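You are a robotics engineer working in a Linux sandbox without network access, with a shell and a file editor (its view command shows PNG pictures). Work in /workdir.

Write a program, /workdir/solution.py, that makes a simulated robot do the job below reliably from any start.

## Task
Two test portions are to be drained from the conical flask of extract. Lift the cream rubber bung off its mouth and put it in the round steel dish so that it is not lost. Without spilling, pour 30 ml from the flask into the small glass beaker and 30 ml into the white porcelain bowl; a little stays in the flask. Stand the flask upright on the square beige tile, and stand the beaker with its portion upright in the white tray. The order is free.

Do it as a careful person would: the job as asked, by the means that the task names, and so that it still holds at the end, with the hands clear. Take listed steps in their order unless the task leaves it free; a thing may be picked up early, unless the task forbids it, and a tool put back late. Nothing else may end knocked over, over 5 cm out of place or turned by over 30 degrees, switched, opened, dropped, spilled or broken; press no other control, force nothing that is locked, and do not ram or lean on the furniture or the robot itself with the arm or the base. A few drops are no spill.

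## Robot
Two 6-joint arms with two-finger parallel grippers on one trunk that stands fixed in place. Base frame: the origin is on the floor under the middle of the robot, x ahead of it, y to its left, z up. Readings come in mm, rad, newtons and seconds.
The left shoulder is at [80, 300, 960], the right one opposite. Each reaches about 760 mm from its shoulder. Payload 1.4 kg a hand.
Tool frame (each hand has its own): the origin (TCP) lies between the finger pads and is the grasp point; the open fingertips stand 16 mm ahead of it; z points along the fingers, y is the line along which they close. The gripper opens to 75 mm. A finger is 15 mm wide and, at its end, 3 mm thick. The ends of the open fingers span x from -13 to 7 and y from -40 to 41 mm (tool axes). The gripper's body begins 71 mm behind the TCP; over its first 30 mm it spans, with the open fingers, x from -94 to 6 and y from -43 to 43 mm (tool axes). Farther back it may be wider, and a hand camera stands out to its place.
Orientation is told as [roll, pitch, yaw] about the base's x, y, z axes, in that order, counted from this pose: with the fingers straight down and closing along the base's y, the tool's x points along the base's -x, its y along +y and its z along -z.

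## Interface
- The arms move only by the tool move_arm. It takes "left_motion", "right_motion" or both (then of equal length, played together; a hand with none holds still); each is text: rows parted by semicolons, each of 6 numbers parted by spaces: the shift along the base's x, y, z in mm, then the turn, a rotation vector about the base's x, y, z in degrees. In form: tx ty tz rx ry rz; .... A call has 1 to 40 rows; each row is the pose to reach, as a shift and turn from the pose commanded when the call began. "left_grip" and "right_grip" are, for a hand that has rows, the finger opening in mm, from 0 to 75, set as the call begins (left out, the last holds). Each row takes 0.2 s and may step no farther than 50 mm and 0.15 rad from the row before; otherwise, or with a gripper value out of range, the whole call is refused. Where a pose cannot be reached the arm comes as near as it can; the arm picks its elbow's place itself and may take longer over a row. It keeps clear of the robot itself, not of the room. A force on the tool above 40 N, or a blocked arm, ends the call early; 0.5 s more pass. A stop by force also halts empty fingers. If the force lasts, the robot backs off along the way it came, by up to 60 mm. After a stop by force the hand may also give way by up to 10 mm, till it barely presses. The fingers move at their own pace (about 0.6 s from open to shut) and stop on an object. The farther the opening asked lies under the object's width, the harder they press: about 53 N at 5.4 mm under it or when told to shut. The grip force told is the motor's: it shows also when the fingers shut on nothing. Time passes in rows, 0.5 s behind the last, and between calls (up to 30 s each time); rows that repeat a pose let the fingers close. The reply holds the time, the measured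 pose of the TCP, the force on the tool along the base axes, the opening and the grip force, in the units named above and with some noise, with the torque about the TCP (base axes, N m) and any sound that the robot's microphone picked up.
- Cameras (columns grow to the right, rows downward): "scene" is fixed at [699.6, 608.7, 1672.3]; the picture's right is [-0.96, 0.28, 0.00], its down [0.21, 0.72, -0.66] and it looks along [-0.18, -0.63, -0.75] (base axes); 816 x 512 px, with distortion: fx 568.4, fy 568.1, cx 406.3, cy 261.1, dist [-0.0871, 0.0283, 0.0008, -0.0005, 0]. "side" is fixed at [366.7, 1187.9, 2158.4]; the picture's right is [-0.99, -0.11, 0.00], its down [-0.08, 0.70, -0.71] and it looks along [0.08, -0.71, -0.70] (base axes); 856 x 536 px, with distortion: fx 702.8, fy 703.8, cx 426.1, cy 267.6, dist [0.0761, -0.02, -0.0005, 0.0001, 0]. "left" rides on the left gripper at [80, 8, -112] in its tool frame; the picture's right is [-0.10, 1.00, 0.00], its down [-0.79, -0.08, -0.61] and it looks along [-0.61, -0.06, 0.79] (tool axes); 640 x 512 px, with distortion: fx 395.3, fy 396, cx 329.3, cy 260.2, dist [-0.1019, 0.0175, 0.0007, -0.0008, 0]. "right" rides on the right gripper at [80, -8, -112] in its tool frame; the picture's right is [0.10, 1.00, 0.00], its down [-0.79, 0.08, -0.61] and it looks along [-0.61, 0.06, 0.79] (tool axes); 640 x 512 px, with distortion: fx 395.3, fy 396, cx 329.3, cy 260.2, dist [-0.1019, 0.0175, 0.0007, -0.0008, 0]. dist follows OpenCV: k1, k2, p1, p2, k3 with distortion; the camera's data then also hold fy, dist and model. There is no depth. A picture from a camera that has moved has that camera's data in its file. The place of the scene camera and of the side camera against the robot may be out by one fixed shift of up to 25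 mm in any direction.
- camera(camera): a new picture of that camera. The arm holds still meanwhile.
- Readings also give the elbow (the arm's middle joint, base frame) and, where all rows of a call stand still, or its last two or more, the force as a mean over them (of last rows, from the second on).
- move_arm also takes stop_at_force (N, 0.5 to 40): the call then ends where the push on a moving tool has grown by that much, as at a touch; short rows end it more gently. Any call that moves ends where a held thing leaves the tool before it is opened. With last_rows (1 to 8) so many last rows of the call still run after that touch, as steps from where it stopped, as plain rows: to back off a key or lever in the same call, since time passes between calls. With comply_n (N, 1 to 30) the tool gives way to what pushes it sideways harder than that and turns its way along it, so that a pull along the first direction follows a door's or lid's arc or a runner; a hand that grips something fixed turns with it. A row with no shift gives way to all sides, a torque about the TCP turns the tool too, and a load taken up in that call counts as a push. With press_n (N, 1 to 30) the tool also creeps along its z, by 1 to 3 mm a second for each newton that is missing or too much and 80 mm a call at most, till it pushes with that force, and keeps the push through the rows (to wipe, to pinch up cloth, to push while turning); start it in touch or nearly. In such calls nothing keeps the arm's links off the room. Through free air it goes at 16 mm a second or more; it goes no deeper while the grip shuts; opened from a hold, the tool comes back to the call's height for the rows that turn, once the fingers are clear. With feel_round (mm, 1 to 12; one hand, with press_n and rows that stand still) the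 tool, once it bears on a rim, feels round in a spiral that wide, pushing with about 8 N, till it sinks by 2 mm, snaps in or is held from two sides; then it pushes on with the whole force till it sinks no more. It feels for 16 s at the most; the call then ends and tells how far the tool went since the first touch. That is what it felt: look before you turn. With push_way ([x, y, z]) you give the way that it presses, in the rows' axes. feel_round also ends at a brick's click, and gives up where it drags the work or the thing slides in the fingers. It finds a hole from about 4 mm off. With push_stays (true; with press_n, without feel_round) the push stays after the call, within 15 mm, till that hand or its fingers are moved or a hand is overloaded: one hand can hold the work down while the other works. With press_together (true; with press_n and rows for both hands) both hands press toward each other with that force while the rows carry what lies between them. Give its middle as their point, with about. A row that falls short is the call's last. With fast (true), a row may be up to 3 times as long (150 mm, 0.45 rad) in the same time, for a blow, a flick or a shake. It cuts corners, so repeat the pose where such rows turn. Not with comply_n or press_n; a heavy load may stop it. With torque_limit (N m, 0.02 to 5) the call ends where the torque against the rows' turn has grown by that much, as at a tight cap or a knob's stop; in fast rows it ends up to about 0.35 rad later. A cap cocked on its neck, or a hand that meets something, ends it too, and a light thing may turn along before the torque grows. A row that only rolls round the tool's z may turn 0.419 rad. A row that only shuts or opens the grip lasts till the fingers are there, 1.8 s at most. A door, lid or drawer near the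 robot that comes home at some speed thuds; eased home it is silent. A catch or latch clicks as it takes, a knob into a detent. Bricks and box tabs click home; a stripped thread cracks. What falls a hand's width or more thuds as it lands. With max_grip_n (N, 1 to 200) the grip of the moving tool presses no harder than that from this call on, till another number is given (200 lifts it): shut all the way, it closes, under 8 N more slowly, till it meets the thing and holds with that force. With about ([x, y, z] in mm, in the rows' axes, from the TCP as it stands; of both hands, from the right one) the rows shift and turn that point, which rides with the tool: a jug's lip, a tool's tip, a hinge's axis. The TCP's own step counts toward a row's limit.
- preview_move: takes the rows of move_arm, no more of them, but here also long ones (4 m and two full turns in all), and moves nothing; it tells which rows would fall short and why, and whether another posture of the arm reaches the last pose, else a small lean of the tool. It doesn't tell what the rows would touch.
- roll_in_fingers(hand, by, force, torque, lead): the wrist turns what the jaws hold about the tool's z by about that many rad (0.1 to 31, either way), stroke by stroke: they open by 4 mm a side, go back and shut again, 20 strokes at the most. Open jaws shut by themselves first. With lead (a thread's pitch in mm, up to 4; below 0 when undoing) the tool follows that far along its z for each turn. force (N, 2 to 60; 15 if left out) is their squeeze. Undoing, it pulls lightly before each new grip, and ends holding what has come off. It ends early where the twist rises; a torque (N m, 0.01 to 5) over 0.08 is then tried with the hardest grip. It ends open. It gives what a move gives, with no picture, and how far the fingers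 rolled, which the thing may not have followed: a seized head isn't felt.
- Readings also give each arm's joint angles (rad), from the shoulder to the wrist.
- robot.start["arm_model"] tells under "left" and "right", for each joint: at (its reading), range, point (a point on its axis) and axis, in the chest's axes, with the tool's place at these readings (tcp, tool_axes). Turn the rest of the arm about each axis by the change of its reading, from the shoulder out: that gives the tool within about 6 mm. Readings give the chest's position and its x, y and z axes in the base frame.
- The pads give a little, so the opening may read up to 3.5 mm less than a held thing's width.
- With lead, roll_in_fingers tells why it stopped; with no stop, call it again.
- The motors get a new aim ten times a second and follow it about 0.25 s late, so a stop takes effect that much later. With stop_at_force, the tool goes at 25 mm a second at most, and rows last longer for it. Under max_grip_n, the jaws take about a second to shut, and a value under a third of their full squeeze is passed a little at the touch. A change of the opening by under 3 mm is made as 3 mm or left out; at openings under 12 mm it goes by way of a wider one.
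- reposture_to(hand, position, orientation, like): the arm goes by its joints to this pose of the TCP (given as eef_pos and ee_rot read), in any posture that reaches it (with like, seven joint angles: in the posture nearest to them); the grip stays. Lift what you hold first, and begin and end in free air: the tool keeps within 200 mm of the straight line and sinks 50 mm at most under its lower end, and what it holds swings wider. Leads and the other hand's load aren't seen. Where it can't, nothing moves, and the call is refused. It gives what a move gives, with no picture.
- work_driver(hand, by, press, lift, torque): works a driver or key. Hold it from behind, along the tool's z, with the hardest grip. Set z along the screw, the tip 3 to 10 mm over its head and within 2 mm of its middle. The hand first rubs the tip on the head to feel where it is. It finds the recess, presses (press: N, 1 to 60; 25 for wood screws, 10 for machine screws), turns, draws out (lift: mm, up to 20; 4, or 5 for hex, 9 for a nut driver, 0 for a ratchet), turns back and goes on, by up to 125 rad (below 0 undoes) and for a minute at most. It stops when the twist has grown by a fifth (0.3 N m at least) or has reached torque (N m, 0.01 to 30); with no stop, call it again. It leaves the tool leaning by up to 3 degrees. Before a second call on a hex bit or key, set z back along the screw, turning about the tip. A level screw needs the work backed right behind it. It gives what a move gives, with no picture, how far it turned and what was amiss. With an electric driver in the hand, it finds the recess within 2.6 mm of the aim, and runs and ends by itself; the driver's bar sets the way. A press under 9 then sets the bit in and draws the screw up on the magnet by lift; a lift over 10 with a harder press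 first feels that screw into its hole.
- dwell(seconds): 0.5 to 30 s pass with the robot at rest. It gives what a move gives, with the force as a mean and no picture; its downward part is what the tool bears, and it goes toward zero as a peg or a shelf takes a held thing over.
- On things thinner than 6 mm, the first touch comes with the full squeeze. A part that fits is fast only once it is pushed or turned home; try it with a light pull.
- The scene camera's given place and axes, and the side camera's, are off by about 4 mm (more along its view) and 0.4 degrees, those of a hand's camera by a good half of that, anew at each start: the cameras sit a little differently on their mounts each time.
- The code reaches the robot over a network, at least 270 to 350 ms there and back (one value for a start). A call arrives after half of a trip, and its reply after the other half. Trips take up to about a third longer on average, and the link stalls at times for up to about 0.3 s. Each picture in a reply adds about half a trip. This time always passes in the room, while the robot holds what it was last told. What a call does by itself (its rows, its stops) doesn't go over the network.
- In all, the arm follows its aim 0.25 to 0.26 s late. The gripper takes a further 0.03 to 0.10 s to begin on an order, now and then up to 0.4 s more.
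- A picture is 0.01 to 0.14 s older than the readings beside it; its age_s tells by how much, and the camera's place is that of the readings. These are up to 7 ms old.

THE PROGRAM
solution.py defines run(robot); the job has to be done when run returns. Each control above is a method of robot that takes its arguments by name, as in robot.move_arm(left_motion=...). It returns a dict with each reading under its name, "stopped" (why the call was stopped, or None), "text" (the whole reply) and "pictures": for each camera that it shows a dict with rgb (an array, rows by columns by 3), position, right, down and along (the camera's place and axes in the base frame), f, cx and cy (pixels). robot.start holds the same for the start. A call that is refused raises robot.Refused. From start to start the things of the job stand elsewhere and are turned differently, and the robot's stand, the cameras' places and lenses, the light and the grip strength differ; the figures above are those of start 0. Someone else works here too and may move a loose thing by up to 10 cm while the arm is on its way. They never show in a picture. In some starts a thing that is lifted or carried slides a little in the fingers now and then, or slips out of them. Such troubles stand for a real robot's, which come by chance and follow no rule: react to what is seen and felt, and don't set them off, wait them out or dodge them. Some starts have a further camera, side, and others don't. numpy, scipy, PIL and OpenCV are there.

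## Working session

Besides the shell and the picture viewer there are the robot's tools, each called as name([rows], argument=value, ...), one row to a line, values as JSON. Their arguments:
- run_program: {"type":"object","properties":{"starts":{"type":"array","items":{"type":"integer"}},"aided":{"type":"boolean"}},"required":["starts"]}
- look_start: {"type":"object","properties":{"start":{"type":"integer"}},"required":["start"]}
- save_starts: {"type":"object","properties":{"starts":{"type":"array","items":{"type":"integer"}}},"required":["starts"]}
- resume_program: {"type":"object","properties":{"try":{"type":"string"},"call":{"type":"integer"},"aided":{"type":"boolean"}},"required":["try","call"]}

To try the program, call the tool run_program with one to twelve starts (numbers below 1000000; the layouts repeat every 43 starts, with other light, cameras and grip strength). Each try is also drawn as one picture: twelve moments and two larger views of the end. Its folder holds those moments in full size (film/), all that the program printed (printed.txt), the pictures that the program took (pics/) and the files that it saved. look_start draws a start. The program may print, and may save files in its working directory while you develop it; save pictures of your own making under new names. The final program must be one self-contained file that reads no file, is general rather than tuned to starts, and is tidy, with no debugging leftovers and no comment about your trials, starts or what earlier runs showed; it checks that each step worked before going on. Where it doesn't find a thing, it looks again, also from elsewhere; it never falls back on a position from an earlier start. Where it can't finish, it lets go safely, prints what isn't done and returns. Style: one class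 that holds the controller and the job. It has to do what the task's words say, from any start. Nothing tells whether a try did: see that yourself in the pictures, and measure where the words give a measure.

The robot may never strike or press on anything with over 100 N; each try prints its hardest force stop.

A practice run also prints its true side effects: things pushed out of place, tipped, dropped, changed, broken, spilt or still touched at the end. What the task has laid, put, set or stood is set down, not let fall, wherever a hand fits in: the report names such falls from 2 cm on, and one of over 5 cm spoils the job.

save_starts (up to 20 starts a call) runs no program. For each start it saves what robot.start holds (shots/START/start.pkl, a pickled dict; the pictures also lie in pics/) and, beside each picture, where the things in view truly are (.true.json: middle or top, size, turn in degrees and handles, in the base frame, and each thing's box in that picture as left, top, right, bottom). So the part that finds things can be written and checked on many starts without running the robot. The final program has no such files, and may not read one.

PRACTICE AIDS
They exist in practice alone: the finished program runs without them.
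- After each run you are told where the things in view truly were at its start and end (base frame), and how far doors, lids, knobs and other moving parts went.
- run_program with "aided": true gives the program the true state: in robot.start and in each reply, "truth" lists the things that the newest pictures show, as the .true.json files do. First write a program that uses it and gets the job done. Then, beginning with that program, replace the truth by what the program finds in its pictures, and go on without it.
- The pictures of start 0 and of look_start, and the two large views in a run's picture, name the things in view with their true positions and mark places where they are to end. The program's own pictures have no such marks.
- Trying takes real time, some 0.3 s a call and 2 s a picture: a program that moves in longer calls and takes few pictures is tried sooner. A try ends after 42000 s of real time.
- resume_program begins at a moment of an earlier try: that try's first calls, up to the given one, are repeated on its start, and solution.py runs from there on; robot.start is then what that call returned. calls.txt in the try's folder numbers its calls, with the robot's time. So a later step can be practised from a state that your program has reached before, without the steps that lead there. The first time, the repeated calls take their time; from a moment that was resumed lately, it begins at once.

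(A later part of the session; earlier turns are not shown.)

View /workdir/view/a.png

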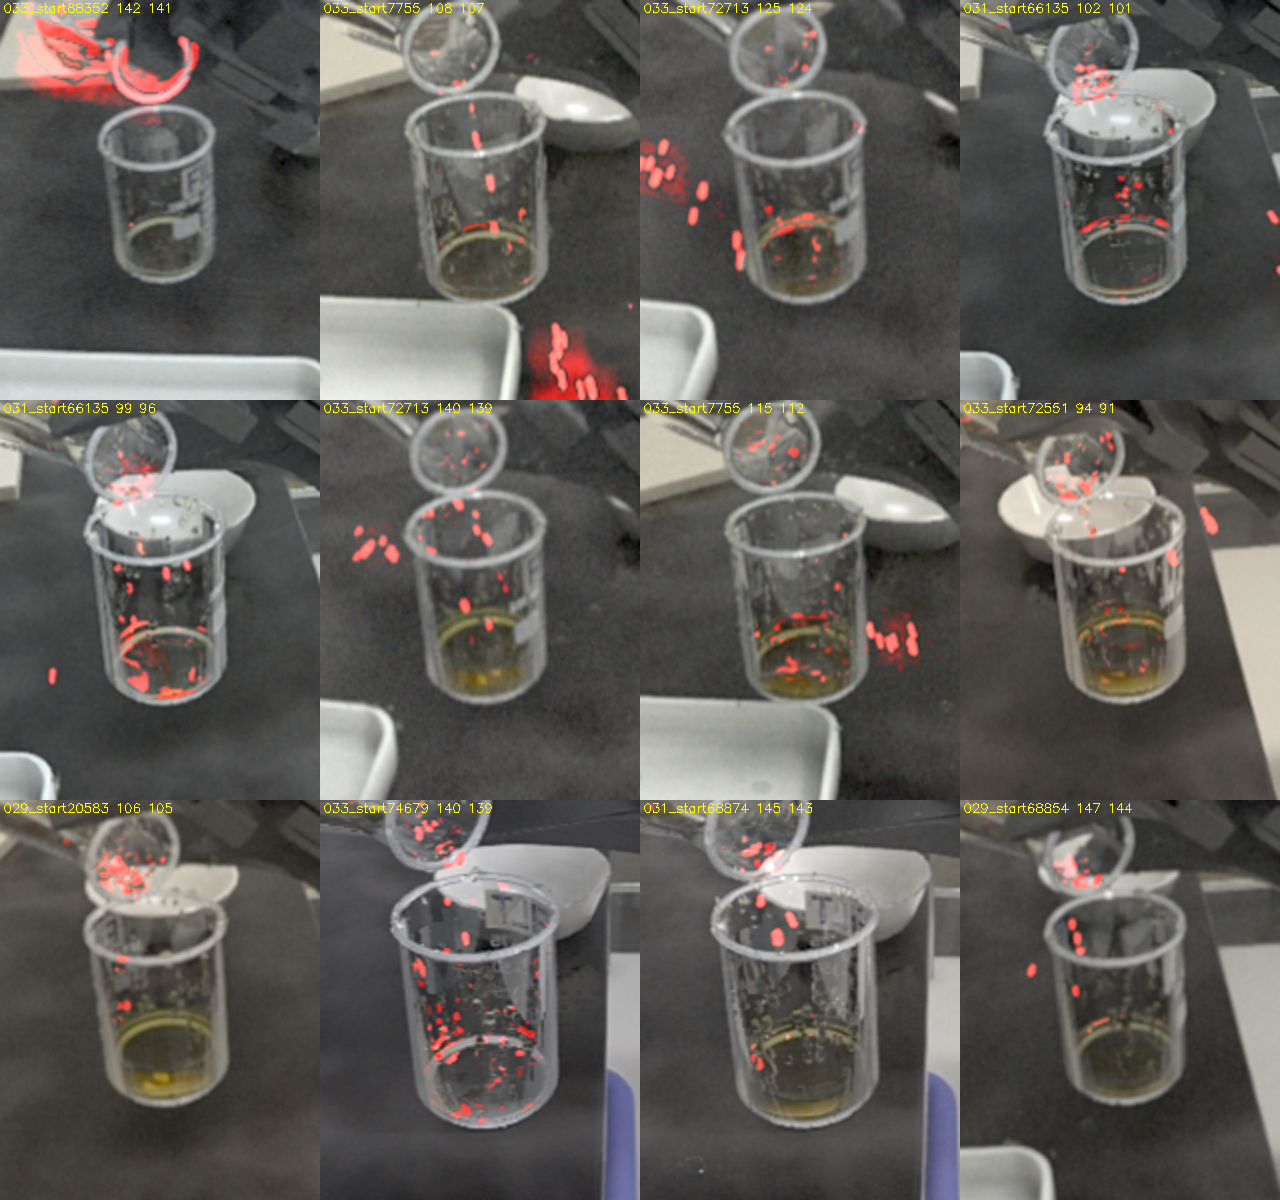

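```bash
cd /workdir; ls; ls runs; wc -l src/* solution.py; cat src/p1_head.py
```

```text
__pycache__
pics
runs
shots
solution.py
src
start0
tools
view
003_start0
004_start0
005_start0
006_start0
007_start0
008_start15
008_start25
008_start27
008_start3
008_start31
008_start35
009_start15
009_start25
009_start27
009_start3
009_start31
009_start35
010_start0
010_start15
010_start18
010_start20
010_start24
010_start34
011_start0
011_start1
011_start15
011_start18
011_start20
011_start27
011_start29
011_start3
012_start0
012_start1
012_start12
012_start13
012_start15
012_start18
012_start24
012_start25
012_start27
012_start31
012_start5
012_start8
013_start15
014_start15
015_start0
015_start13
015_start15
015_start20
015_start24
015_start27
015_start31
015_start5
015_start6
015_start8
016_start45
016_start47
016_start48
016_start50
016_start52
016_start53
016_start54
016_start57
016_start59
016_start62
016_start66
016_start77
017_start55
017_start56
017_start64
017_start68
017_start69
017_start71
017_start73
017_start74
017_start76
017_start78
017_start81
017_start88
018_start0
019_start111
019_start44
019_start51
019_start61
019_start64
019_start65
019_start68
019_start71
019_start73
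019_start74
019_start76
019_start80
020_start116
020_start142
020_start154
020_start197
020_start87
020_start98
020_start99
021_start17827
021_start25651
021_start28217
021_start29086
021_start37760
021_start40
021_start41
021_start42
021_start43503
021_start45618
021_start69404
021_start80133
023_start29086
024_start69404
025_start42
026_start42
027_start0
027_start10
027_start14
027_start20
027_start22
027_start28217
027_start29
027_start29086
027_start3
027_start34
027_start37
027_start42
028_start0
029_start10613
029_start13192
029_start13519
029_start14957
029_start20583
029_start24494
029_start27499
029_start38793
029_start50021
029_start60220
029_start68796
029_start68854
031_start12928
031_start1650
031_start20661
031_start25292
031_start27804
031_start43764
031_start43849
031_start44852
031_start5523
031_start66135
031_start68874
031_start83218
033_start27276
033_start3501
033_start3707
033_start39253
033_start65978
033_start72551
033_start72713
033_start74679
033_start74954
033_start7755
033_start80285
033_start88352
   591 src/p1_head.py
   389 src/p2_see.py
   207 src/p3_move.py
   340 src/p4_job.py
   210 src/p5_pour.py
   159 src/p6_work.py
  1900 solution.py
  3796 total
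"""Drain two 30 ml portions from a conical flask with a two-armed robot.

Lengths are in mm and poses are 4 x 4 matrices in the base frame. One Kalman filter holds the
places of the things together with the errors of the cameras and of the arms' joint readings;
every picture refines it by fitting the things' contours.
"""
from itertools import islice
from types import SimpleNamespace

import cv2
import numpy as np
from scipy.spatial.distance import cdist

UP = np.array([0.0, 0.0, 1.0])
HANDS = ("left", "right")
JOINTS = [0, 1, 3, 4, 5, 6]
DEG = np.pi / 180

# The bench: height of its top, and the part of it where the job's things are looked for.
BENCH = 788.0
WORK_AREA = ((430, 880), (-440, 480))

# Each thing as a stack of (half width, height), the widest first; all but two are round.
BULK = {
    "tray": [(90, 22)],
    "tile": [(75, 12)],
    "bowl": [(43, 33)],
    "dish": [(43, 34)],
    "flask": [(41, 45), (33, 75), (26, 105), (20, 138)],
    "beaker": [(28, 72)],
    "bung": [(20, 26)],
}
STANDING = ("tray", "tile", "bowl", "dish", "flask", "beaker")
HALF_SIDES = {"tray": (129.8, 89.8), "tile": (74.8, 74.8)}
FLASK_HEIGHT, BUNG_HEIGHT, LIP_RADIUS = 138.0, 26.0, 16.5
# How high over the bench a thing stands on each support.
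FLOORS = {None: 0.0, "tile": 12.0, "tray": 3.0, "dish": 2.0, "flask": FLASK_HEIGHT}
GOALS = {"bung": "dish", "flask": "tile", "beaker": "tray"}
# The share of its contour that must show for a thing to count as seen; much looks a little like a bung,
# and any pale patch a little like the bowl.
SEEN = {"bung": 0.66, "bowl": 0.55, "dish": 0.45, "tile": 0.45, "tray": 0.45, "flask": 0.38, "beaker": 0.38}
# With less than this share showing, or when it is seen farther off than this, a thing is no longer where it was.
GONE, ASTRAY = 0.15, 12.0

# How a thing is taken: the squeeze (N), its weight (N), and the holds, the best
# first: height of the tool's point, how far that stops short of the axis, dip of the fingers.
GRASPS = {
    "bung": SimpleNamespace(force=20, weight=0.3,
                            holds=((18, 2, 24), (18, 2, 34), (18, 3, 14), (25, 0, 72), (25, 0, 55))),
    "flask": SimpleNamespace(force=200, weight=2.05,
                             holds=((108, 5, 18), (108, 5, 26), (108, 5, 34), (109, 6, 10), (116, 8, 3),
                                    (114, 11.5, 5))),
    "beaker": SimpleNamespace(force=25, weight=0.5,
                              holds=((46, 0, 42), (46, 0, 52), (54, 0, 35), (46, 0, 62), (58, 3, 28))),
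}

# The portion (ml), and the inside of the two vessels as (height, radius).
PORTION = 30.0
INSIDES = {
    "beaker": [(2.3, 24.5), (32, 24.5)],
    "bowl": [(4.2, 22.7), (5, 24.1), (9, 27.6), (13, 30.2), (18, 33), (25, 36.3), (32, 39.3)],
}
# The heights at which a level is looked for.
LEVELS = np.arange(2, 31, 0.25)
# How steeply a camera looks down on a vessel to read its level, and how far the flask is tipped
# to the side of the fingers, the best first (degrees).
WATCH_ANGLES = {"beaker": (38, 34, 43, 30), "bowl": (48, 54, 42, 36, 30)}
POUR_SIDES = (40, 50, 60, 70, -45, -57, -68)
# How far before a vessel's middle the flask's lip is held, as the stream leaves it in an arc, and how
# far flask and hand keep off the rim.
SETBACK = {"beaker": 12.0, "bowl": 19.0}
RIM_GAP = 4.0
# Tilts that the flask passes on its way to a pour.
WAY_TILTS = np.array([0, 15, 27, 42, 60, 78, 89]) * DEG
# The tilt at which the flask begins to run, and the ml that each further radian frees; for each
# pour, the tilt that it is planned up to and the greatest that it may take.
FIRST_TILT, YIELD = 90 * DEG, 6.0 / DEG
LAST_TILT = {"beaker": 98.5 * DEG, "bowl": 104 * DEG}
MOST_TILT = {"beaker": 103 * DEG, "bowl": 108 * DEG}
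# What is still to drip, or is hidden by ripples, while a vessel is read during its main pour (ml).
UNSEEN = {"beaker": 0.0, "bowl": 2.3}

# Kinds of contour: bright inside and dark outside, a thin bright line, an edge of either sense;
# then the tints that the inside and the surroundings of a thing may have.
STEP, LINE, EDGE, WHITE, BEIGE, AMBER, YELLOW, STEEL, DARK, PALE = range(10)

# The arm: stiffness (N mm / rad) and friction (as an angle of lag) of its joints.
STIFFNESS = np.array([80e3, 80e3, 80e3, 10e3, 10e3, 10e3])
FRICTION = np.array([0.18, 0.65, 0.5, 0.4, 0.32, 0.3]) * DEG
# The elbow stays bent by this much (rad), lest it snap through.
LEAST_BEND = 0.38
# What a plan leaves to spare of each joint's range, more so for a pour, and the gap that the arms keep between them.
SLACK = np.array([0.02, 0.02, 0.12, 0.02, 0.02, 0.02])
POUR_SLACK = np.array([0.02, 0.02, 0.19, 0.02, 0.02, 0.02])
ARM_GAP = 35.0
# With less than this opening, the fingers hold nothing.
SHUT = 15.0
# Corners of a finger (tool x, distance from its pad, tool z).
FINGER = np.array([[4, 0, 17], [-7, 0, 16], [-7, 3, 16], [3, 8, -7], [-22, 0, 0], [-22, 6, 0],
                   [-36, 0, -19], [-36, 12, -19], [4, 16, -30], [-52, 0, -43], [-52, 20, -43],
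                   [5, 25, -52], [4, 25, -65], [4, 0, -62], [-30, 25, -62], [-65, 25, -62],
                   [-65, 0, -62]], float)
# The outer and the inner edge of a finger as its camera sees them.
FINGER_EDGES = (np.array([[6.1, 21.1, -44.9], [5.9, 7.4, -11.4], [5.9, 2.9, 13.6]]),
                np.array([[-7.7, 0, 12.9], [-15.6, 0, 4.5], [-20.6, 0, -2.7], [-38.7, 0, -32.7]]))
# The rest of the hand, with its camera, as balls (tool x, y, z, radius).
HAND_BALLS = np.array([[x, y, -84, 15] for x in (-8, -44, -80) for y in (-36, 0, 36)]
                      + [[-43, 0, z, 34] for z in (-120, -150, -180)]
                      + [[80, 0, -116, 25], [50, 0, -125, 10], [20, 0, -135, 10]], float)


# ---------------------------------------------------------------- geometry

def rotation(vector):
    return cv2.Rodrigues(np.asarray(vector, float))[0]


def rotation_vector(matrix):
    return cv2.Rodrigues(np.ascontiguousarray(matrix[:3, :3]))[0].ravel()


def pose(position=(0, 0, 0), turn=(0, 0, 0)):
    """A pose from a position and a rotation vector or matrix."""
    result = np.eye(4)
    result[:3, :3] = turn if np.ndim(turn) == 2 else rotation(turn)
    result[:3, 3] = position
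    return result


def apply(frame, points):
    return points @ frame[:3, :3].T + frame[:3, 3]


def shifted(frame, shift):
    return pose(shift) @ frame


def backed(frame, distance):
    """A tool pose drawn back along its fingers."""
    return frame @ pose([0, 0, -distance])


def gap(goal, frame):
    """The shift and the rotation vector that take frame to goal."""
    return np.r_[goal[:3, 3] - frame[:3, 3], rotation_vector(goal[:3, :3] @ frame[:3, :3].T)]


def pointing(heading, dip):
    """Tool axes for fingers that point along a heading, dip below level, and close sideways."""
    return rotation(UP * heading) @ rotation([0, dip - np.pi / 2, 0]) @ np.diag([-1.0, 1.0, -1.0])


def read_pose(reply, hand):
    roll, pitch, yaw = reply[hand + "_ee_rot"]
    axes = rotation(UP * yaw) @ rotation([0, pitch, 0]) @ rotation([roll, 0, 0])
    return pose(reply[hand + "_eef_pos"], axes @ pointing(0, np.pi / 2))


def squared_up(axes):
    """The rotation nearest to three rounded axes."""
    left, _, right = np.linalg.svd(np.transpose(axes))
    return left @ right


def camera_pose(picture):
    return pose(picture["position"], squared_up([picture[k] for k in ("right", "down", "along")]))


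def make_arm(start, hand):
    """The chain of one arm in the base frame, with its camera's place on the tool."""
    model = start["arm_model"][hand]
    chest = pose(start["chest position"], squared_up(start["chest axes"]))
    axes = np.array(model["axis"], float)[JOINTS] @ chest[:3, :3].T
    limits = np.array(model["range"], float)[JOINTS] + [0.03, -0.03]
    limits[2, 0] = LEAST_BEND
    mount = np.linalg.inv(read_pose(start, hand)) @ camera_pose(start["pictures"][hand])
    return SimpleNamespace(
        zero=np.array(model["at"], float)[JOINTS], limits=limits,
        points=apply(chest, np.array(model["point"], float)[JOINTS]),
        axes=axes / np.linalg.norm(axes, axis=1)[:, None],
        home=chest @ pose(model["tcp"], squared_up(model["tool_axes"])),
        told_mount=mount, mount=mount, aim=np.array(model["at"], float)[JOINTS],
        held=None, grip=None, origin=None, weight=0.0)


def chain(arm, angles):
    """The tool's pose, and a point on each joint with its axis."""
    turn, shift = np.eye(3), np.zeros(3)
    points, axes = np.empty((6, 3)), np.empty((6, 3))
    for i in range(6):
        points[i], axes[i] = turn @ arm.points[i] + shift, turn @ arm.axes[i]
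        turn = turn @ rotation(arm.axes[i] * (angles[i] - arm.zero[i]))
        shift = points[i] - turn @ arm.points[i]
    return pose(shift, turn) @ arm.home, points, axes


def solve_arm(arm, goal, angles):
    """Joint angles that bring the tool nearest to goal, and whether they reach it."""
    scale = np.array([1, 1, 1, 200, 200, 200])
    for _ in range(30):
        tool, points, axes = chain(arm, angles)
        error = gap(goal, tool) * scale
        if np.linalg.norm(error) < 0.05:
            break
        slope = np.c_[np.cross(axes, tool[:3, 3] - points), axes].T * scale[:, None]
        step = np.linalg.solve(slope.T @ slope + 20 * np.eye(6), slope.T @ error)
        moved = np.clip(angles + step / max(1, np.abs(step).max() / 0.4), *arm.limits.T)
        if np.abs(moved - angles).max() < 2e-5:
            break
        angles = moved
    return angles, np.linalg.norm(error) < 0.5


def swing(base, start, goal):
    """Poses from start to goal on a way that swings round the upright axis through base."""
    ends = []
    for frame in (start, goal):
        heading = np.arctan2(*(frame[1::-1, 3] - base[1::-1]))
        ends.append((heading, np.linalg.inv(pose(base, UP * heading)) @ frame))
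    (first, near), (last, far) = ends
    change, direct = gap(far, near), gap(goal, start)
    count = int(max(np.linalg.norm(direct[:3]) / 15, np.linalg.norm(direct[3:]) / 0.08)) + 1
    return [pose(base, UP * (first + share * (last - first)))
            @ pose(near[:3, 3] + share * change[:3], rotation(share * change[3:]) @ near[:3, :3])
            for share in np.arange(1, count + 1) / count]


def paced(arm, path, speed):
    """A joint path resampled into rows that ease in and out; speed is in mm a row."""
    path = np.array(path)
    tools = [chain(arm, angles)[0] for angles in path]
    steps = [gap(after, before) for before, after in zip(tools, tools[1:])]
    lengths = [max(np.linalg.norm(step[:3]), 300 * np.linalg.norm(step[3:]), 1e-6) for step in steps]
    way = np.r_[0, np.cumsum(lengths)]
    count = max(int(way[-1] / speed) + 4, 4)
    pace = np.minimum(np.minimum(np.arange(count), np.arange(count)[::-1]) + 1, 4)
    marks = np.cumsum(pace) / pace.sum() * way[-1]
    return np.array([np.interp(marks, way, joint) for joint in path.T]).T


def held_width(name, grip):
    """The opening that the fingers have on a thing with this pose in the tool's frame."""
    if name == "flask":
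        return np.interp(np.linalg.inv(grip)[2, 3], [26, 102], [74, 37.5])
    return {"bung": 32.0, "beaker": 52.0}[name]


def well_gripped(name, grip, width, on_flask):
    """Whether the fingers' opening fits a thing; too wide for the bung, they have caught the flask's lip."""
    return -9 < width - held_width(name, grip) < (3 if on_flask else 12 if name == "bung" else 9)


def firm(grip):
    """Whether a thing with this pose in the tool's frame lies between the pads, not just the fingertips."""
    return np.linalg.inv(grip)[0, 3] > -9.8


def slippage(before, after):
    """How far a thing has moved in the fingers between two grips; one is as far as it may."""
    change = gap(np.linalg.inv(after), np.linalg.inv(before))
    return max(np.linalg.norm(change[:3]) / 13, np.linalg.norm(change[3:]) / (11 * DEG))


def finger_points(opening, side):
    return (FINGER + [0, opening / 2, 0]) * [1, side, 1]


def hand_balls(opening):
    """Balls (x, y, z, radius) that cover the hand, in the tool's frame."""
    corners = np.vstack([finger_points(opening, side) for side in (1, -1)])
    return np.vstack([np.c_[corners, np.ones(len(corners))], HAND_BALLS])


def link_balls(points):
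    """Balls that cover the links between the joints."""
    share = np.linspace(0, 1, 6)[:, None]
    centres = np.vstack([points[i] + share * (points[i + 1] - points[i]) for i in range(1, 5)])
    return np.c_[centres, np.full(len(centres), 42.0)]


def moved_balls(frame, balls):
    return np.c_[apply(frame, balls[:, :3]), balls[:, 3]]


def apart(balls, others):
    """The least distance between two sets of balls."""
    return (cdist(balls[:, :3], others[:, :3]) - balls[:, 3:] - others[:, 3]).min()
< truncated lines 470-489 >
...ef ring(radius, height, kind, count=40):
    """Rows of point, tangent and kind along a level circle."""
    angle = (np.arange(count) + 0.5) * 2 * np.pi / count
    cos, sin, one = np.cos(angle), np.sin(angle), np.ones(count)
    return np.c_[radius * cos, radius * sin, height * one, -sin, cos, 0 * one, kind * one]


def flanks(low, high, eye, kind, count):
    """The two side outlines of a cone between two (radius, height) circles."""
    radius, height = np.linspace(low, high, count).T
    taper = (high[0] - low[0]) / (high[1] - low[1])
    spread = np.arccos(np.clip((low[0] - taper * (low[1] - eye[2])) / np.hypot(*eye[:2]), -1, 1))
    rows = []
    for side in (1, -1):
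        angle = np.arctan2(eye[1], eye[0]) + side * spread
        out = np.array([np.cos(angle), np.sin(angle)])
        rows.append(np.c_[np.outer(radius, out), height,
                          np.tile([*(side * taper * out), side, kind], (count, 1))])
    return np.vstack(rows)


def rectangle(half_sides, height, corner, kind, count):
    """Rows along the sides of a level rectangle, short of its corners."""
    rows = []
    for k in range(4):
        out, along = rotation(UP * k * np.pi / 2).T[:2]
        reach = half_sides[1 - k % 2] - corner
        points = out * half_sides[k % 2] + np.outer(np.linspace(-reach, reach, count), along)
        rows.append(np.c_[points + UP * height, np.tile([*along, kind], (count, 1))])
    return np.vstack(rows)


def blob(centre, eye, circles):
    """Rows along circles (radius, kind) that face the eye, for a thing that may lie any way up."""
    sight = eye - centre
    turn = rotation(UP * np.arctan2(sight[1], sight[0])) @ rotation([0, np.arctan2(np.hypot(*sight[:2]), sight[2]), 0])
    rows = np.vstack([ring(radius, 0, kind, 16) for radius, kind in circles])
    return np.c_[rows[:, :3] @ turn.T + centre, rows[:, 3:6] @ turn.T, rows[:, 6]]


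def facing(rows, eye):
    """For each row of a level contour, the cosine between its outward side and the eye."""
    towards = eye[:2] - rows[:, :2]
    return (rows[:, 4] * towards[:, 0] - rows[:, 3] * towards[:, 1]) / np.hypot(*towards.T)


def contour(name, eye, capped=False, filled=False, support=None):
    """The contours and tints that a thing shows to an eye, both in the thing's own frame."""
    if name == "tray":
        return np.vstack([rectangle(HALF_SIDES[name], 21, 22, STEP, 10), rectangle((108, 68), 12, 10, WHITE, 4),
                          rectangle((152, 112), 10, 30, DARK, 3)])
    if name == "tile":
        rows = rectangle(HALF_SIDES[name], 12, 6, STEP, 10)
        rows[facing(rows, eye) > 0, 2] = 0.8
        return np.vstack([rows, rectangle((60, 60), 12, 10, BEIGE, 5)])
    if name == "bowl":
        return np.vstack([ring(41.9, 32.5, STEP), ring(34, 32, WHITE, 20)])
    if name == "dish":
        return np.vstack([ring(42, 33.8, STEP), ring(39.5, 34, STEEL, 16), ring(22, 34, STEEL, 12),
                          ring(54, 22, DARK, 12)])
    if name == "bung" and support is None:
        return blob(UP * 15, eye, [(19, STEP), (7, PALE), (32, DARK)])
    if name == "bung" and support == "dish":
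        return np.vstack([ring(15.8, BUNG_HEIGHT, STEP, 24), ring(8, BUNG_HEIGHT, PALE, 4)])
    if name == "bung":
        top, foot = ring(15.8, BUNG_HEIGHT, EDGE, 20), ring(18.8, 0, EDGE, 16)
        return np.vstack([top[(facing(top, eye) < 0) == (eye[2] > BUNG_HEIGHT)], foot[facing(foot, eye) > 0],
                          flanks((18.6, 3), (16.2, 23), eye, EDGE, 6), blob(UP * 13, eye, [(10, PALE)])])
    if name == "beaker" and support == "tray":
        sides = flanks((25.8, 6), (25.8, 60), eye, STEP, 12) * [1, 1, 1, -1, -1, -1, 1]
        return np.vstack([sides, ring(27, 70.9, EDGE, 12)])
    if name == "beaker":
        rim, sides = ring(26.3, 70.9, LINE, 28), flanks((25.8, 10), (25.8, 62), eye, EDGE, 7)
        base, foot, extract = ring(22.5, 1.5, LINE, 32), ring(24.5, 0.5, EDGE, 48), ring(24, 8, YELLOW, 28)
        if not filled:
            return np.vstack([rim, base, sides] if np.hypot(*eye[:2]) < 170 else [rim, base])
        if support in HANDS:
            return np.vstack([rim[::2], sides, foot[facing(foot, eye) > 0.3]])
        return np.vstack([rim, sides, base[facing(base, eye) > 0.3], extract[facing(extract, eye) > 0.6]])
    base, extract = ring(36.9, 1.8, LINE), ring(37, 8, AMBER, 36)
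    parts = [base[facing(base, eye) > 0.3], flanks((37.5, 22), (21.5, 90), eye, EDGE, 5 if filled else 10)]
    if filled:
        parts.append(extract[facing(extract, eye) > -0.1])
    if not capped:
        return np.vstack(parts + [ring(18.3, 136.8, LINE, 24)])
    top = ring(15.8, 164, EDGE, 20)
    skyline = (facing(top, eye) < 0) == (eye[2] > 164)
    return np.vstack(parts + [top[skyline], flanks((18.6, 142), (16.3, 161), eye, EDGE, 5), ring(9, 154, WHITE, 10)])


def finger_contour(opening):
    """The edges of both dark fingers, in the tool's frame."""
    rows = []
    for side in (1, -1):
        for edge in FINGER_EDGES:
            corners = (edge + [0, opening / 2, 0]) * [1, side, 1]
            for start, end in zip(corners, corners[1:]):
                count = int(np.linalg.norm(end - start) / 4) + 1
                points = np.linspace(start, end, count + 2)[1:-1]
                rows.append(np.c_[points, np.tile([*(side * (start - end) / 30), STEP], (count, 1))])
    return np.vstack(rows)


def tints(brightness, yellowness):
    """For each pixel, how well it has each tint, from the log of its share of white and its colour."""
    bright, yellow = (brightness + 0.75) / 0.25, (yellowness - 0.075) / 0.03
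    maps = [np.minimum(bright, 1 - yellow), np.minimum(bright, yellow),
            np.minimum((-0.5 - brightness) / 0.25, (yellowness - 0.05) / 0.06), (yellowness - 0.03) / 0.05,
            np.minimum.reduce([(brightness + 1.4) / 0.25, (-0.2 - brightness) / 0.2, -yellow]),
            (-0.9 - brightness) / 0.3, np.minimum((brightness + 1.3) / 0.3, 2 - yellow)]
    return [np.clip(tint, -0.5, 1) for tint in maps]


def project(view, points):
    """Pixels of points that are given in the camera's frame."""
    depth = np.maximum(points[..., 2], 1e-3)
    x, y = np.clip(points[..., 0] / depth, -3, 3), np.clip(points[..., 1] / depth, -3, 3)
    k1, k2, p1, p2 = view.distortion[:4]
    square = np.minimum(x * x + y * y, 1.5)
    radial = 1 + square * (k1 + k2 * square)
    return np.stack([(x * radial + 2 * p1 * x * y + p2 * (square + 2 * x * x)) * view.focal[0] + view.centre[0],
                     (y * radial + 2 * p2 * x * y + p1 * (square + 2 * y * y)) * view.focal[1] + view.centre[1]], -1)


def sample(image, pixels):
    """Values of an image at pixels; zero outside."""
    grid = pixels.astype(np.float32).reshape(-1, pixels.shape[-2], 2)
    values = cv2.remap(image, grid, None, cv2.INTER_LINEAR, borderMode=cv2.BORDER_CONSTANT)
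    return values.reshape(pixels.shape[:-1] + image.shape[2:])


def trace(view, rows, frame):
    """Contour rows as a view has them: points in the camera's frame, outward normals and kinds."""
    points = apply(frame, rows[:, :3])
    tangent = project(view, points + 0.1 * rows[:, 3:6] @ frame[:3, :3].T) - project(view, points)
    tangent /= np.linalg.norm(tangent, axis=1)[:, None] + 1e-9
    return points, np.c_[-tangent[:, 1], tangent[:, 0]], rows[:, 6].astype(int)


def evidence(view, points, normals, kinds, slack):
    """How well a picture bears out each of many placings of a contour, allowing slack mm of error.

    Gives the supported share and the visible share of the contour. The support counts only as far
    as the edges and each of the tints agree.
    """
    scale = view.focal[0] / max(np.median(points[..., 2]), 60)
    shade = cv2.GaussianBlur(view.shade, (0, 0), np.clip(0.5 * slack * scale, 0.5, 5))
    pixels = project(view, points)
    reach = normals * np.clip((slack + 1.5) * scale, 1.8, 30)
    inner, middle, outer = (sample(shade, pixels + k * reach) for k in (-1, 0, 1))
    step = (inner - outer) / 0.5
    line = (middle - np.maximum(inner, outer)) / 0.2
    response = np.where(kinds == STEP, step, np.where(kinds == LINE, line, np.maximum(np.abs(step), line)))
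    response = np.clip(response, -0.2, 1)
    for kind in set(kinds[kinds >= WHITE]):
        response[:, kinds == kind] = sample(view.tints[kind - WHITE], pixels[:, kinds == kind])
    visible = sample(view.clear, pixels) * (points[..., 2] > 40)
    groups = np.array([np.maximum(kinds, EDGE) == kind for kind in set(np.maximum(kinds, EDGE))], float).T
    whole = (response * visible).sum(-1) / (visible.sum(-1) + 1e-6)
    weakest = (((response * visible) @ groups + whole[:, None]) / (visible @ groups + 1)).min(-1)
    return (whole + weakest) / 2 * visible.mean(-1), visible.mean(-1)


def edge_offsets(view, points, normals, kinds, reach):
    """For each contour point, how far along its normal the picture has the contour; nan for none."""
    pixels = project(view, points)
    steps = np.arange(-reach, reach + 0.01, 0.5)
    tangents = np.c_[normals[:, 1], -normals[:, 0]]

    def profile(extra):
        spots = pixels[:, None] + normals[:, None] * (steps + np.reshape(extra, (-1, 1)))[..., None]
        return sum(sample(view.grey, spots + k * tangents[:, None]) for k in (-1.2, 0, 1.2)) / 3

    width = np.clip(1.8 * view.focal[0] / np.maximum(points[:, 2], 40), 1.5, 6)
    inner, outer = profile(-width), profile(width)
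    line = profile(0) - (inner + outer) / 2 - np.abs(inner - outer) / 4
    step = profile(-0.8) - profile(0.8)
    response = np.where(kinds[:, None] == LINE, line, np.where(kinds[:, None] == STEP, step, np.abs(step)))
    before, peak, after = response[:, :-2], response[:, 1:-1], response[:, 2:]
    merit = ((peak >= before) & (peak > after) & (peak > 4)) * np.sqrt(np.abs(peak))
    merit *= np.exp(-(steps[1:-1] / reach) ** 2)
    best = np.arange(len(points)), merit.argmax(1)
    bend = np.minimum(before[best] - 2 * peak[best] + after[best], -1e-6)
    offsets = steps[1:-1][best[1]] + 0.25 * np.clip((before[best] - after[best]) / bend, -1, 1)
    usable = (merit[best] > 0) & (sample(view.clear, pixels) > 0.9) & (points[:, 2] > 40) & (kinds < WHITE)
    return np.where(usable, offsets, np.nan)


def contour_pull(view, points, normals, kinds, reach, pivot):
    """Normal equations for the shift, and the turn about pivot, that lay a contour on a picture."""
    offsets = edge_offsets(view, points, normals, kinds, reach)
    good = np.isfinite(offsets)
    points, normals, offsets = points[good], normals[good], offsets[good]
    moves = project(view, points + np.eye(3)[:, None] * 0.1) - project(view, points)
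    across = (moves * normals).sum(-1).T / 0.1
    rows = np.c_[across, np.cross(points - pivot, across)]
    trust = 1.2 / (1 + (3 * offsets / reach) ** 2)
    return rows.T @ (rows * trust[:, None]), rows.T @ (trust * offsets)


def fitted(view, rows, frame):
    """The pose near frame, in the camera's frame, in which contour rows lie best on a picture."""
    prior = np.diag(np.array([4, 4, 4, 0.01, 0.01, 0.01]) ** -2.0)
    error, moved = np.zeros(6), frame
    for reach in (7, 5, 4, 3, 2.5, 2.5):
        weight, pull = contour_pull(view, *trace(view, rows, moved), reach, moved[:3, 3])
        error += np.linalg.solve(weight + prior, pull - prior @ error)
        moved = pose(frame[:3, 3] + error[:3], rotation(error[3:]) @ frame[:3, :3])
    return moved


def wall_pixels(view, vessel, frame, turns):
    """Pixels of a vessel's inner wall: a row for each level, a column for each turn from its nearest side."""
    eye = np.linalg.inv(frame)[:3, 3]
    bearings = np.arctan2(eye[1], eye[0]) + turns
    radii = np.interp(LEVELS, *np.transpose(INSIDES[vessel]))[:, None]
    wall = np.stack(np.broadcast_arrays(radii * np.cos(bearings), radii * np.sin(bearings), LEVELS[:, None]), -1)
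    return project(view, apply(frame, wall))


def beaker_level(view, frame):
    """The height up to which the beaker's near wall is amber; zero where it is not.

    The white scale on the glass hides some of that, so at each height the yellowest part counts.
    """
    yellow = np.sort(sample(view.yellowness, wall_pixels(view, "beaker", frame, np.linspace(-40, 40, 21) * DEG)))
    profile, low = yellow[:, -8:].mean(1), LEVELS < 15
    peak = profile[low].argmax()
    plain = profile[peak:].min()
    if np.median(yellow[low], 1).max() < plain + 0.08:
        return 0.0
    return LEVELS[peak + np.argmax(profile[peak:] - plain <= 0.4 * (profile[peak] - plain))]


def bowl_level(view, frame):
    """The level in the bowl, from where the amber on its far wall fades out; zero where there is none.

    Only the hue counts, as the flask and the hand cast shadows there. At its very edge the extract
    is too shallow to look amber, while the lens spreads the colour by some two pixels.
    """
    pixels = wall_pixels(view, "bowl", frame, np.linspace(120, 240, 25) * DEG)
    hue = sample(view.colours @ np.float32([0.25, 0.75, -1]), pixels)
    profile = np.median(hue - np.median(hue[-24:], 0), 1)
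    peak = profile.argmax()
    if profile[peak] < 0.08:
        return 0.0
    strong, faint = np.interp([-0.08, -0.04], -np.minimum.accumulate(profile[peak:]), LEVELS[peak:])
    return faint + min(faint - strong, 2.2) + 1.45 - 2 * np.linalg.norm(frame[:3, 3]) / view.focal[0]


def volume(vessel, level):
    """What a vessel holds (ml) up to a level."""
    heights, radii = np.transpose(INSIDES[vessel])
    depth = max(level - heights[0], 0)
    return np.pi * depth * np.mean(np.interp(heights[0] + np.linspace(0, depth, 50), heights, radii) ** 2) / 1000


def drift(points, twists):
    """Points after small motions (shift, rotation vector) of their frame; one set per motion."""
    return points + twists[:, None, :3] + np.cross(twists[:, None, 3:], points)


def around(spot, reach):
    """The square area round a spot, as far as it lies on the bench."""
    return [np.clip([centre - reach, centre + reach], *limits) for centre, limits in zip(spot, WORK_AREA)]


def footprint_distance(name, frame, spots):
    """Level distance from spots to the footprint of a thing; negative inside."""
    local = (spots[..., :2] - frame[:2, 3]) @ frame[:2, :2]
    if name in HALF_SIDES:
        return (np.abs(local) - HALF_SIDES[name]).max(-1)
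    return np.linalg.norm(local, axis=-1) - BULK[name][0][0]


def ball_distance(name, frame, balls, extra_height=0.0):
    """The least distance from balls to a standing thing; of the tray, to its rim."""
    aside = footprint_distance(name, frame, balls)
    aside = (np.abs(aside + 8) - 8 if name == "tray" else aside) + BULK[name][0][0]
    radii, heights = np.array(BULK[name], float).T
    heights[-1] += extra_height
    out, over = aside[:, None] - radii, balls[:, 2:3] - frame[2, 3] - heights
    distance = np.where((out > 0) & (over > 0), np.hypot(out, over), np.maximum(out, over))
    return (distance - balls[:, 3:]).min()
```

```bash
cd /workdir; cat src/p5_pour.py
```

```text
    # ------------------------------------------------------------ pouring

    def pour_pose(self, plan, tilt, grip=None):
        """The tool's pose for a tilt of the flask, with the lip as low over the vessel as the hand allows."""
        grip = self.in_hand("flask") if grip is None else grip
        radius, rim = BULK[plan.vessel][0]
        axes = rotation(UP * plan.heading) @ rotation([0, tilt, 0]) @ rotation(-UP * plan.side)
        lip = UP * (rim + max(0, 205 * np.cos(tilt) - 6)) - SETBACK[plan.vessel] * rotation(UP * plan.heading)[:, 0]
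        flask = pose(lip - axes @ [LIP_RADIUS * np.cos(plan.side), LIP_RADIUS * np.sin(plan.side), FLASK_HEIGHT], axes)
        tool = flask @ np.linalg.inv(grip)
        x, y, z, size = np.vstack([moved_balls(tool, hand_balls(held_width("flask", grip))),
                                   moved_balls(flask, thing_balls("flask"))]).T
        floor = np.clip(rim - 2 * (np.hypot(x, y) - size - radius - 2), 5, rim) + RIM_GAP
        return shifted(tool, plan.spot + UP * (max((floor + size - z).max(), 0) + plan.rise))

    def pour_poses(self, plan, grip=None):
        """Poses along the whole of a pour."""
        return [self.pour_pose(plan, tilt, grip) for tilt in (*WAY_TILTS, LAST_TILT[plan.vessel])]

    def fall(self, plan, grip):
        """How high the lip is over the vessel's rim while the extract runs."""
        mouth = apply(self.pour_pose(plan, LAST_TILT[plan.vessel] - 5 * DEG, grip) @ grip, UP * FLASK_HEIGHT)
        return mouth[2] - LIP_RADIUS - plan.spot[2] - BULK[plan.vessel][0][1]

    def pour_plans(self, vessel, grip, margin=6, highest=40):
        """The ways to tip the flask over a vessel that the right arm can follow to the end, the best first."""
        ahead = self.heading("right", self.spot(vessel))
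        kinds = [SimpleNamespace(vessel=vessel, spot=self.spot(vessel), heading=0, side=side * DEG, rise=rise)
                 for side in POUR_SIDES for rise in (0, 5, 11, 18)]
        for kind in kinds:
            kind.fall = self.fall(kind, grip)
            kind.flaw = 0.025 * kind.fall + 0.15 * (kind.side < 0)
        for kind in sorted(kinds, key=lambda kind: kind.flaw):
            for turn in (0, 12, -12, 25, -25, 40, -40, 55, -55) if kind.fall <= highest else ():
                plan = SimpleNamespace(**{**vars(kind), "heading": ahead + kind.side + turn * DEG})
                if self.clear_path("right", self.pour_poses(plan, grip), margin, [vessel], ("flask", grip), POUR_SLACK):
                    yield plan

    def lookouts(self, plan, grip):
        """Poses from which the left hand's camera can read the level during a pour, as (flaw, pose), best first."""
        goals = self.pour_poses(plan, grip)
        path = self.solve_all("right", goals, self.seed("right", goals[0][:3, 3]))
        busy, blocking = (self.swept("right", part, ("flask", grip)) for part in (path, path[-2:]))
        target = plan.spot + UP * 17
        if plan.vessel == "bowl":
            blocking = np.vstack([blocking, moved_balls(self.where("beaker"), thing_balls("beaker"))])
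        wall = ring(24 if plan.vessel == "beaker" else 33, 0, 0, 36)
        choices = []
        for distance in (290, 320, 350, 380, 420):
            for rank, elevation in enumerate(WATCH_ANGLES[plan.vessel]):
                for turn in range(-75, 46, 15):
                    goal = self.vantage("left", target, distance, elevation * DEG, turn * DEG)
                    eye = (goal @ self.arms["left"].mount)[:3, 3]
                    side = facing(wall, eye - target)
                    read = wall[side > 0.7 if plan.vessel == "beaker" else side < 0.2, :3] + target
                    choices.append((distance / 1000 + 0.05 * rank - in_sight(eye, read, blocking).mean() + 0.74, goal))
        for flaw, goal in sorted(choices, key=lambda choice: choice[0]):
            angles = self.solve("left", goal, self.seed("left", goal[:3, 3]), SLACK) if flaw < 0.7 else None
            if angles is not None and self.room("left", [angles], ["arm", "flask"]) > 25:
                balls = self.swept("left", [angles])
                if apart(balls, busy) > ARM_GAP + 15 and not ((balls[:, 0] > 610) & (balls[:, 1] > 260)).any():
                    yield flaw, goal

    def plan_pour(self, vessel, grip):
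        """Ways to pour into a vessel with a good view of its level, the best first."""
        ranked = []
        for plan in islice(self.pour_plans(vessel, grip), 16):
            if len(ranked) > 2 and min(flaw for flaw, _ in ranked) < plan.flaw + 0.15:
                break
            ranked += [(flaw + plan.flaw, plan) for flaw, _ in islice(self.lookouts(plan, grip), 1)]
        return [plan for _, plan in sorted(ranked, key=lambda entry: entry[0])]

    def on_target(self, plan, covered=False):
        """Look; whether the vessel stands where a plan has it. Only then is the plan's aim refined."""
        stayed = self.stays(plan.vessel, *HANDS, covered=covered)
        if not stayed or np.linalg.norm(self.spot(plan.vessel) - plan.spot) > ASTRAY:
            return False
        plan.spot = self.spot(plan.vessel)
        return True

    def take_position(self, vessel, tried):
        """Hold the flask upright over a vessel, with the left hand's camera on it; gives the plan, or None."""
        for _ in range(5):
            self.withdraw("left")
            grip = self.in_hand("flask")
            plans = self.plan_pour(vessel, grip)
            if not plans:
                return None
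            plan = plans[tried % len(plans)]
            lookouts = [goal for _, goal in islice(self.lookouts(plan, grip), 8)]
            arrived = self.travel("right", self.pour_pose(plan, 0))
            stayed = self.on_target(plan)
            self.check_hold("right")
            if arrived and stayed:
                arrived = any(self.travel("left", goal) for goal in lookouts)
                stayed = self.on_target(plan)
            if not stayed:
                self.look_again(vessel)
                continue
            plan.path = self.solve_all("right", self.pour_poses(plan))
            if arrived and plan.path is not None:
                return plan
            tried += 1
        return None

    def tilt(self):
        return np.arccos(np.clip(self.where("flask")[2, 2], -1, 1))

    def make_way(self):
        """If the left arm has just held up the right one, move it a little further off; whether that was done."""
        steps = [(0, 25, 0), (0, 0, 25), (25, 0, 0)] if "meet the other arm" in self.reply["text"] else []
        return any(self.travel("left", shifted(self.tool("left"), step)) for step in steps)

    def tip(self, plan, tilt, speed):
        """Tip the flask about its lip."""
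        for _ in range(3):
            tilts = np.linspace(self.tilt(), tilt, int(abs(tilt - self.tilt()) / (4 * DEG)) + 2)[1:]
            path = self.solve_all("right", [self.pour_pose(plan, value) for value in tilts])
            if path is not None and self.run_path("right", path, speed):
                return True
            if not self.make_way():
                break
        return False

    def tip_on(self, plan, tilt, step):
        """Tip the flask a little further. The motors' aims move on as they are, so no joint turns back."""
        path = self.solve_all("right", [self.pour_pose(plan, tilt), self.pour_pose(plan, tilt + step)])
        if path is None:
            return False
        aims = [self.arms["right"].aim + share * (path[1] - path[0]) for share in (0.3, 0.7, 1)]
        return self.send("right", aims) or self.make_way()

    def tip_back(self, plan):
        """Cut off the stream and right the flask, if need be along the joint path that was planned."""
        self.tip(plan, max(self.tilt() - 25 * DEG, 0), 18)
        if not self.tip(plan, 0, 22):
            self.run_path("right", [angles for angles, tilt in zip(plan.path, WAY_TILTS) if tilt <= self.tilt()][::-1])

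    def gauge(self, vessel):
        """What a vessel holds (ml), as the left hand's camera reads it."""
        view = self.take_view("left")
        frame = self.relative(view, vessel)
        frame = fitted(view, contour(vessel, np.linalg.inv(frame)[:3, 3], filled=True), frame)
        return volume(vessel, beaker_level(view, frame) if vessel == "beaker" else bowl_level(view, frame))

    def measure(self, vessel):
        """What a vessel holds once the stream has run out and the waves have died down."""
        self.reply = self.robot.dwell(seconds=3)
        return np.median([self.gauge(vessel) for _ in range(3)])

    def lean(self, plan):
        """Tip the flask to where it is about to run; whether it and the vessel are then where they should be."""
        for short, speed, covered in ((28, 18, False), (12, 10, True)):
            arrived = self.tip(plan, self.brink - short * DEG, speed)
            stayed = self.on_target(plan, covered)
            self.check_hold("right")
            if not (arrived and stayed):
                return False
        return True

    def dose(self, plan):
        """Tip on until the vessel holds a portion, in steps that shrink with what is missing."""
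        vessel = plan.vessel
        tilt = min(self.brink + 0.4 * (PORTION - self.portions[vessel]) / YIELD - DEG, MOST_TILT[vessel])
        unseen = UNSEEN[vessel] if self.portions[vessel] < 0.7 * PORTION else 0.0
        tipped = self.tip(plan, tilt, 10)
        for _ in range(20):
            self.brink = self.tilt()
            self.portions[vessel] = self.measure(vessel) + unseen
            missing = PORTION - self.portions[vessel]
            step = min(np.clip(0.7 * missing, 1.5, 9) / YIELD, MOST_TILT[vessel] - tilt)
            if missing < 0.8 or not tipped or step < 0.1 * DEG or not self.tip_on(plan, tilt, step):
                return
            tilt += step

    def pour(self, vessel):
        """Pour a portion into a vessel, check it at rest and top it up; whether there is no more to be done."""
        arm, plan = self.arms["right"], None
        for tried in range(4):
            plan = plan or self.take_position(vessel, tried)
            if plan is None:
                break
            before = self.portions[vessel]
            self.brink = np.clip(self.brink, FIRST_TILT, FIRST_TILT + DEG + sum(self.portions.values()) / YIELD)
            try:
                ready = self.lean(plan)
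                if ready:
                    self.dose(plan)
            finally:
                if arm.held:
                    arm.weight -= 0.01 * (self.portions[vessel] - before)
                    self.tip_back(plan)
            if not ready:
                plan = None
                continue
            amount = self.portions[vessel] = self.measure(vessel)
            if amount < PORTION - 3:
                self.look("right")
                self.check_hold("right")
            run_dry = amount < before + 1 and self.brink > MOST_TILT[vessel] - 2 * DEG
            if amount >= PORTION - 3 or run_dry:
                self.due.remove(vessel)
                break
        self.withdraw("left")
        return vessel not in self.due

    def drain(self):
        """Pour what is due from the held flask, then stand it on the tile."""
        return all(self.pour(vessel) for vessel in list(self.due)) and self.stand("right", "tile")
```

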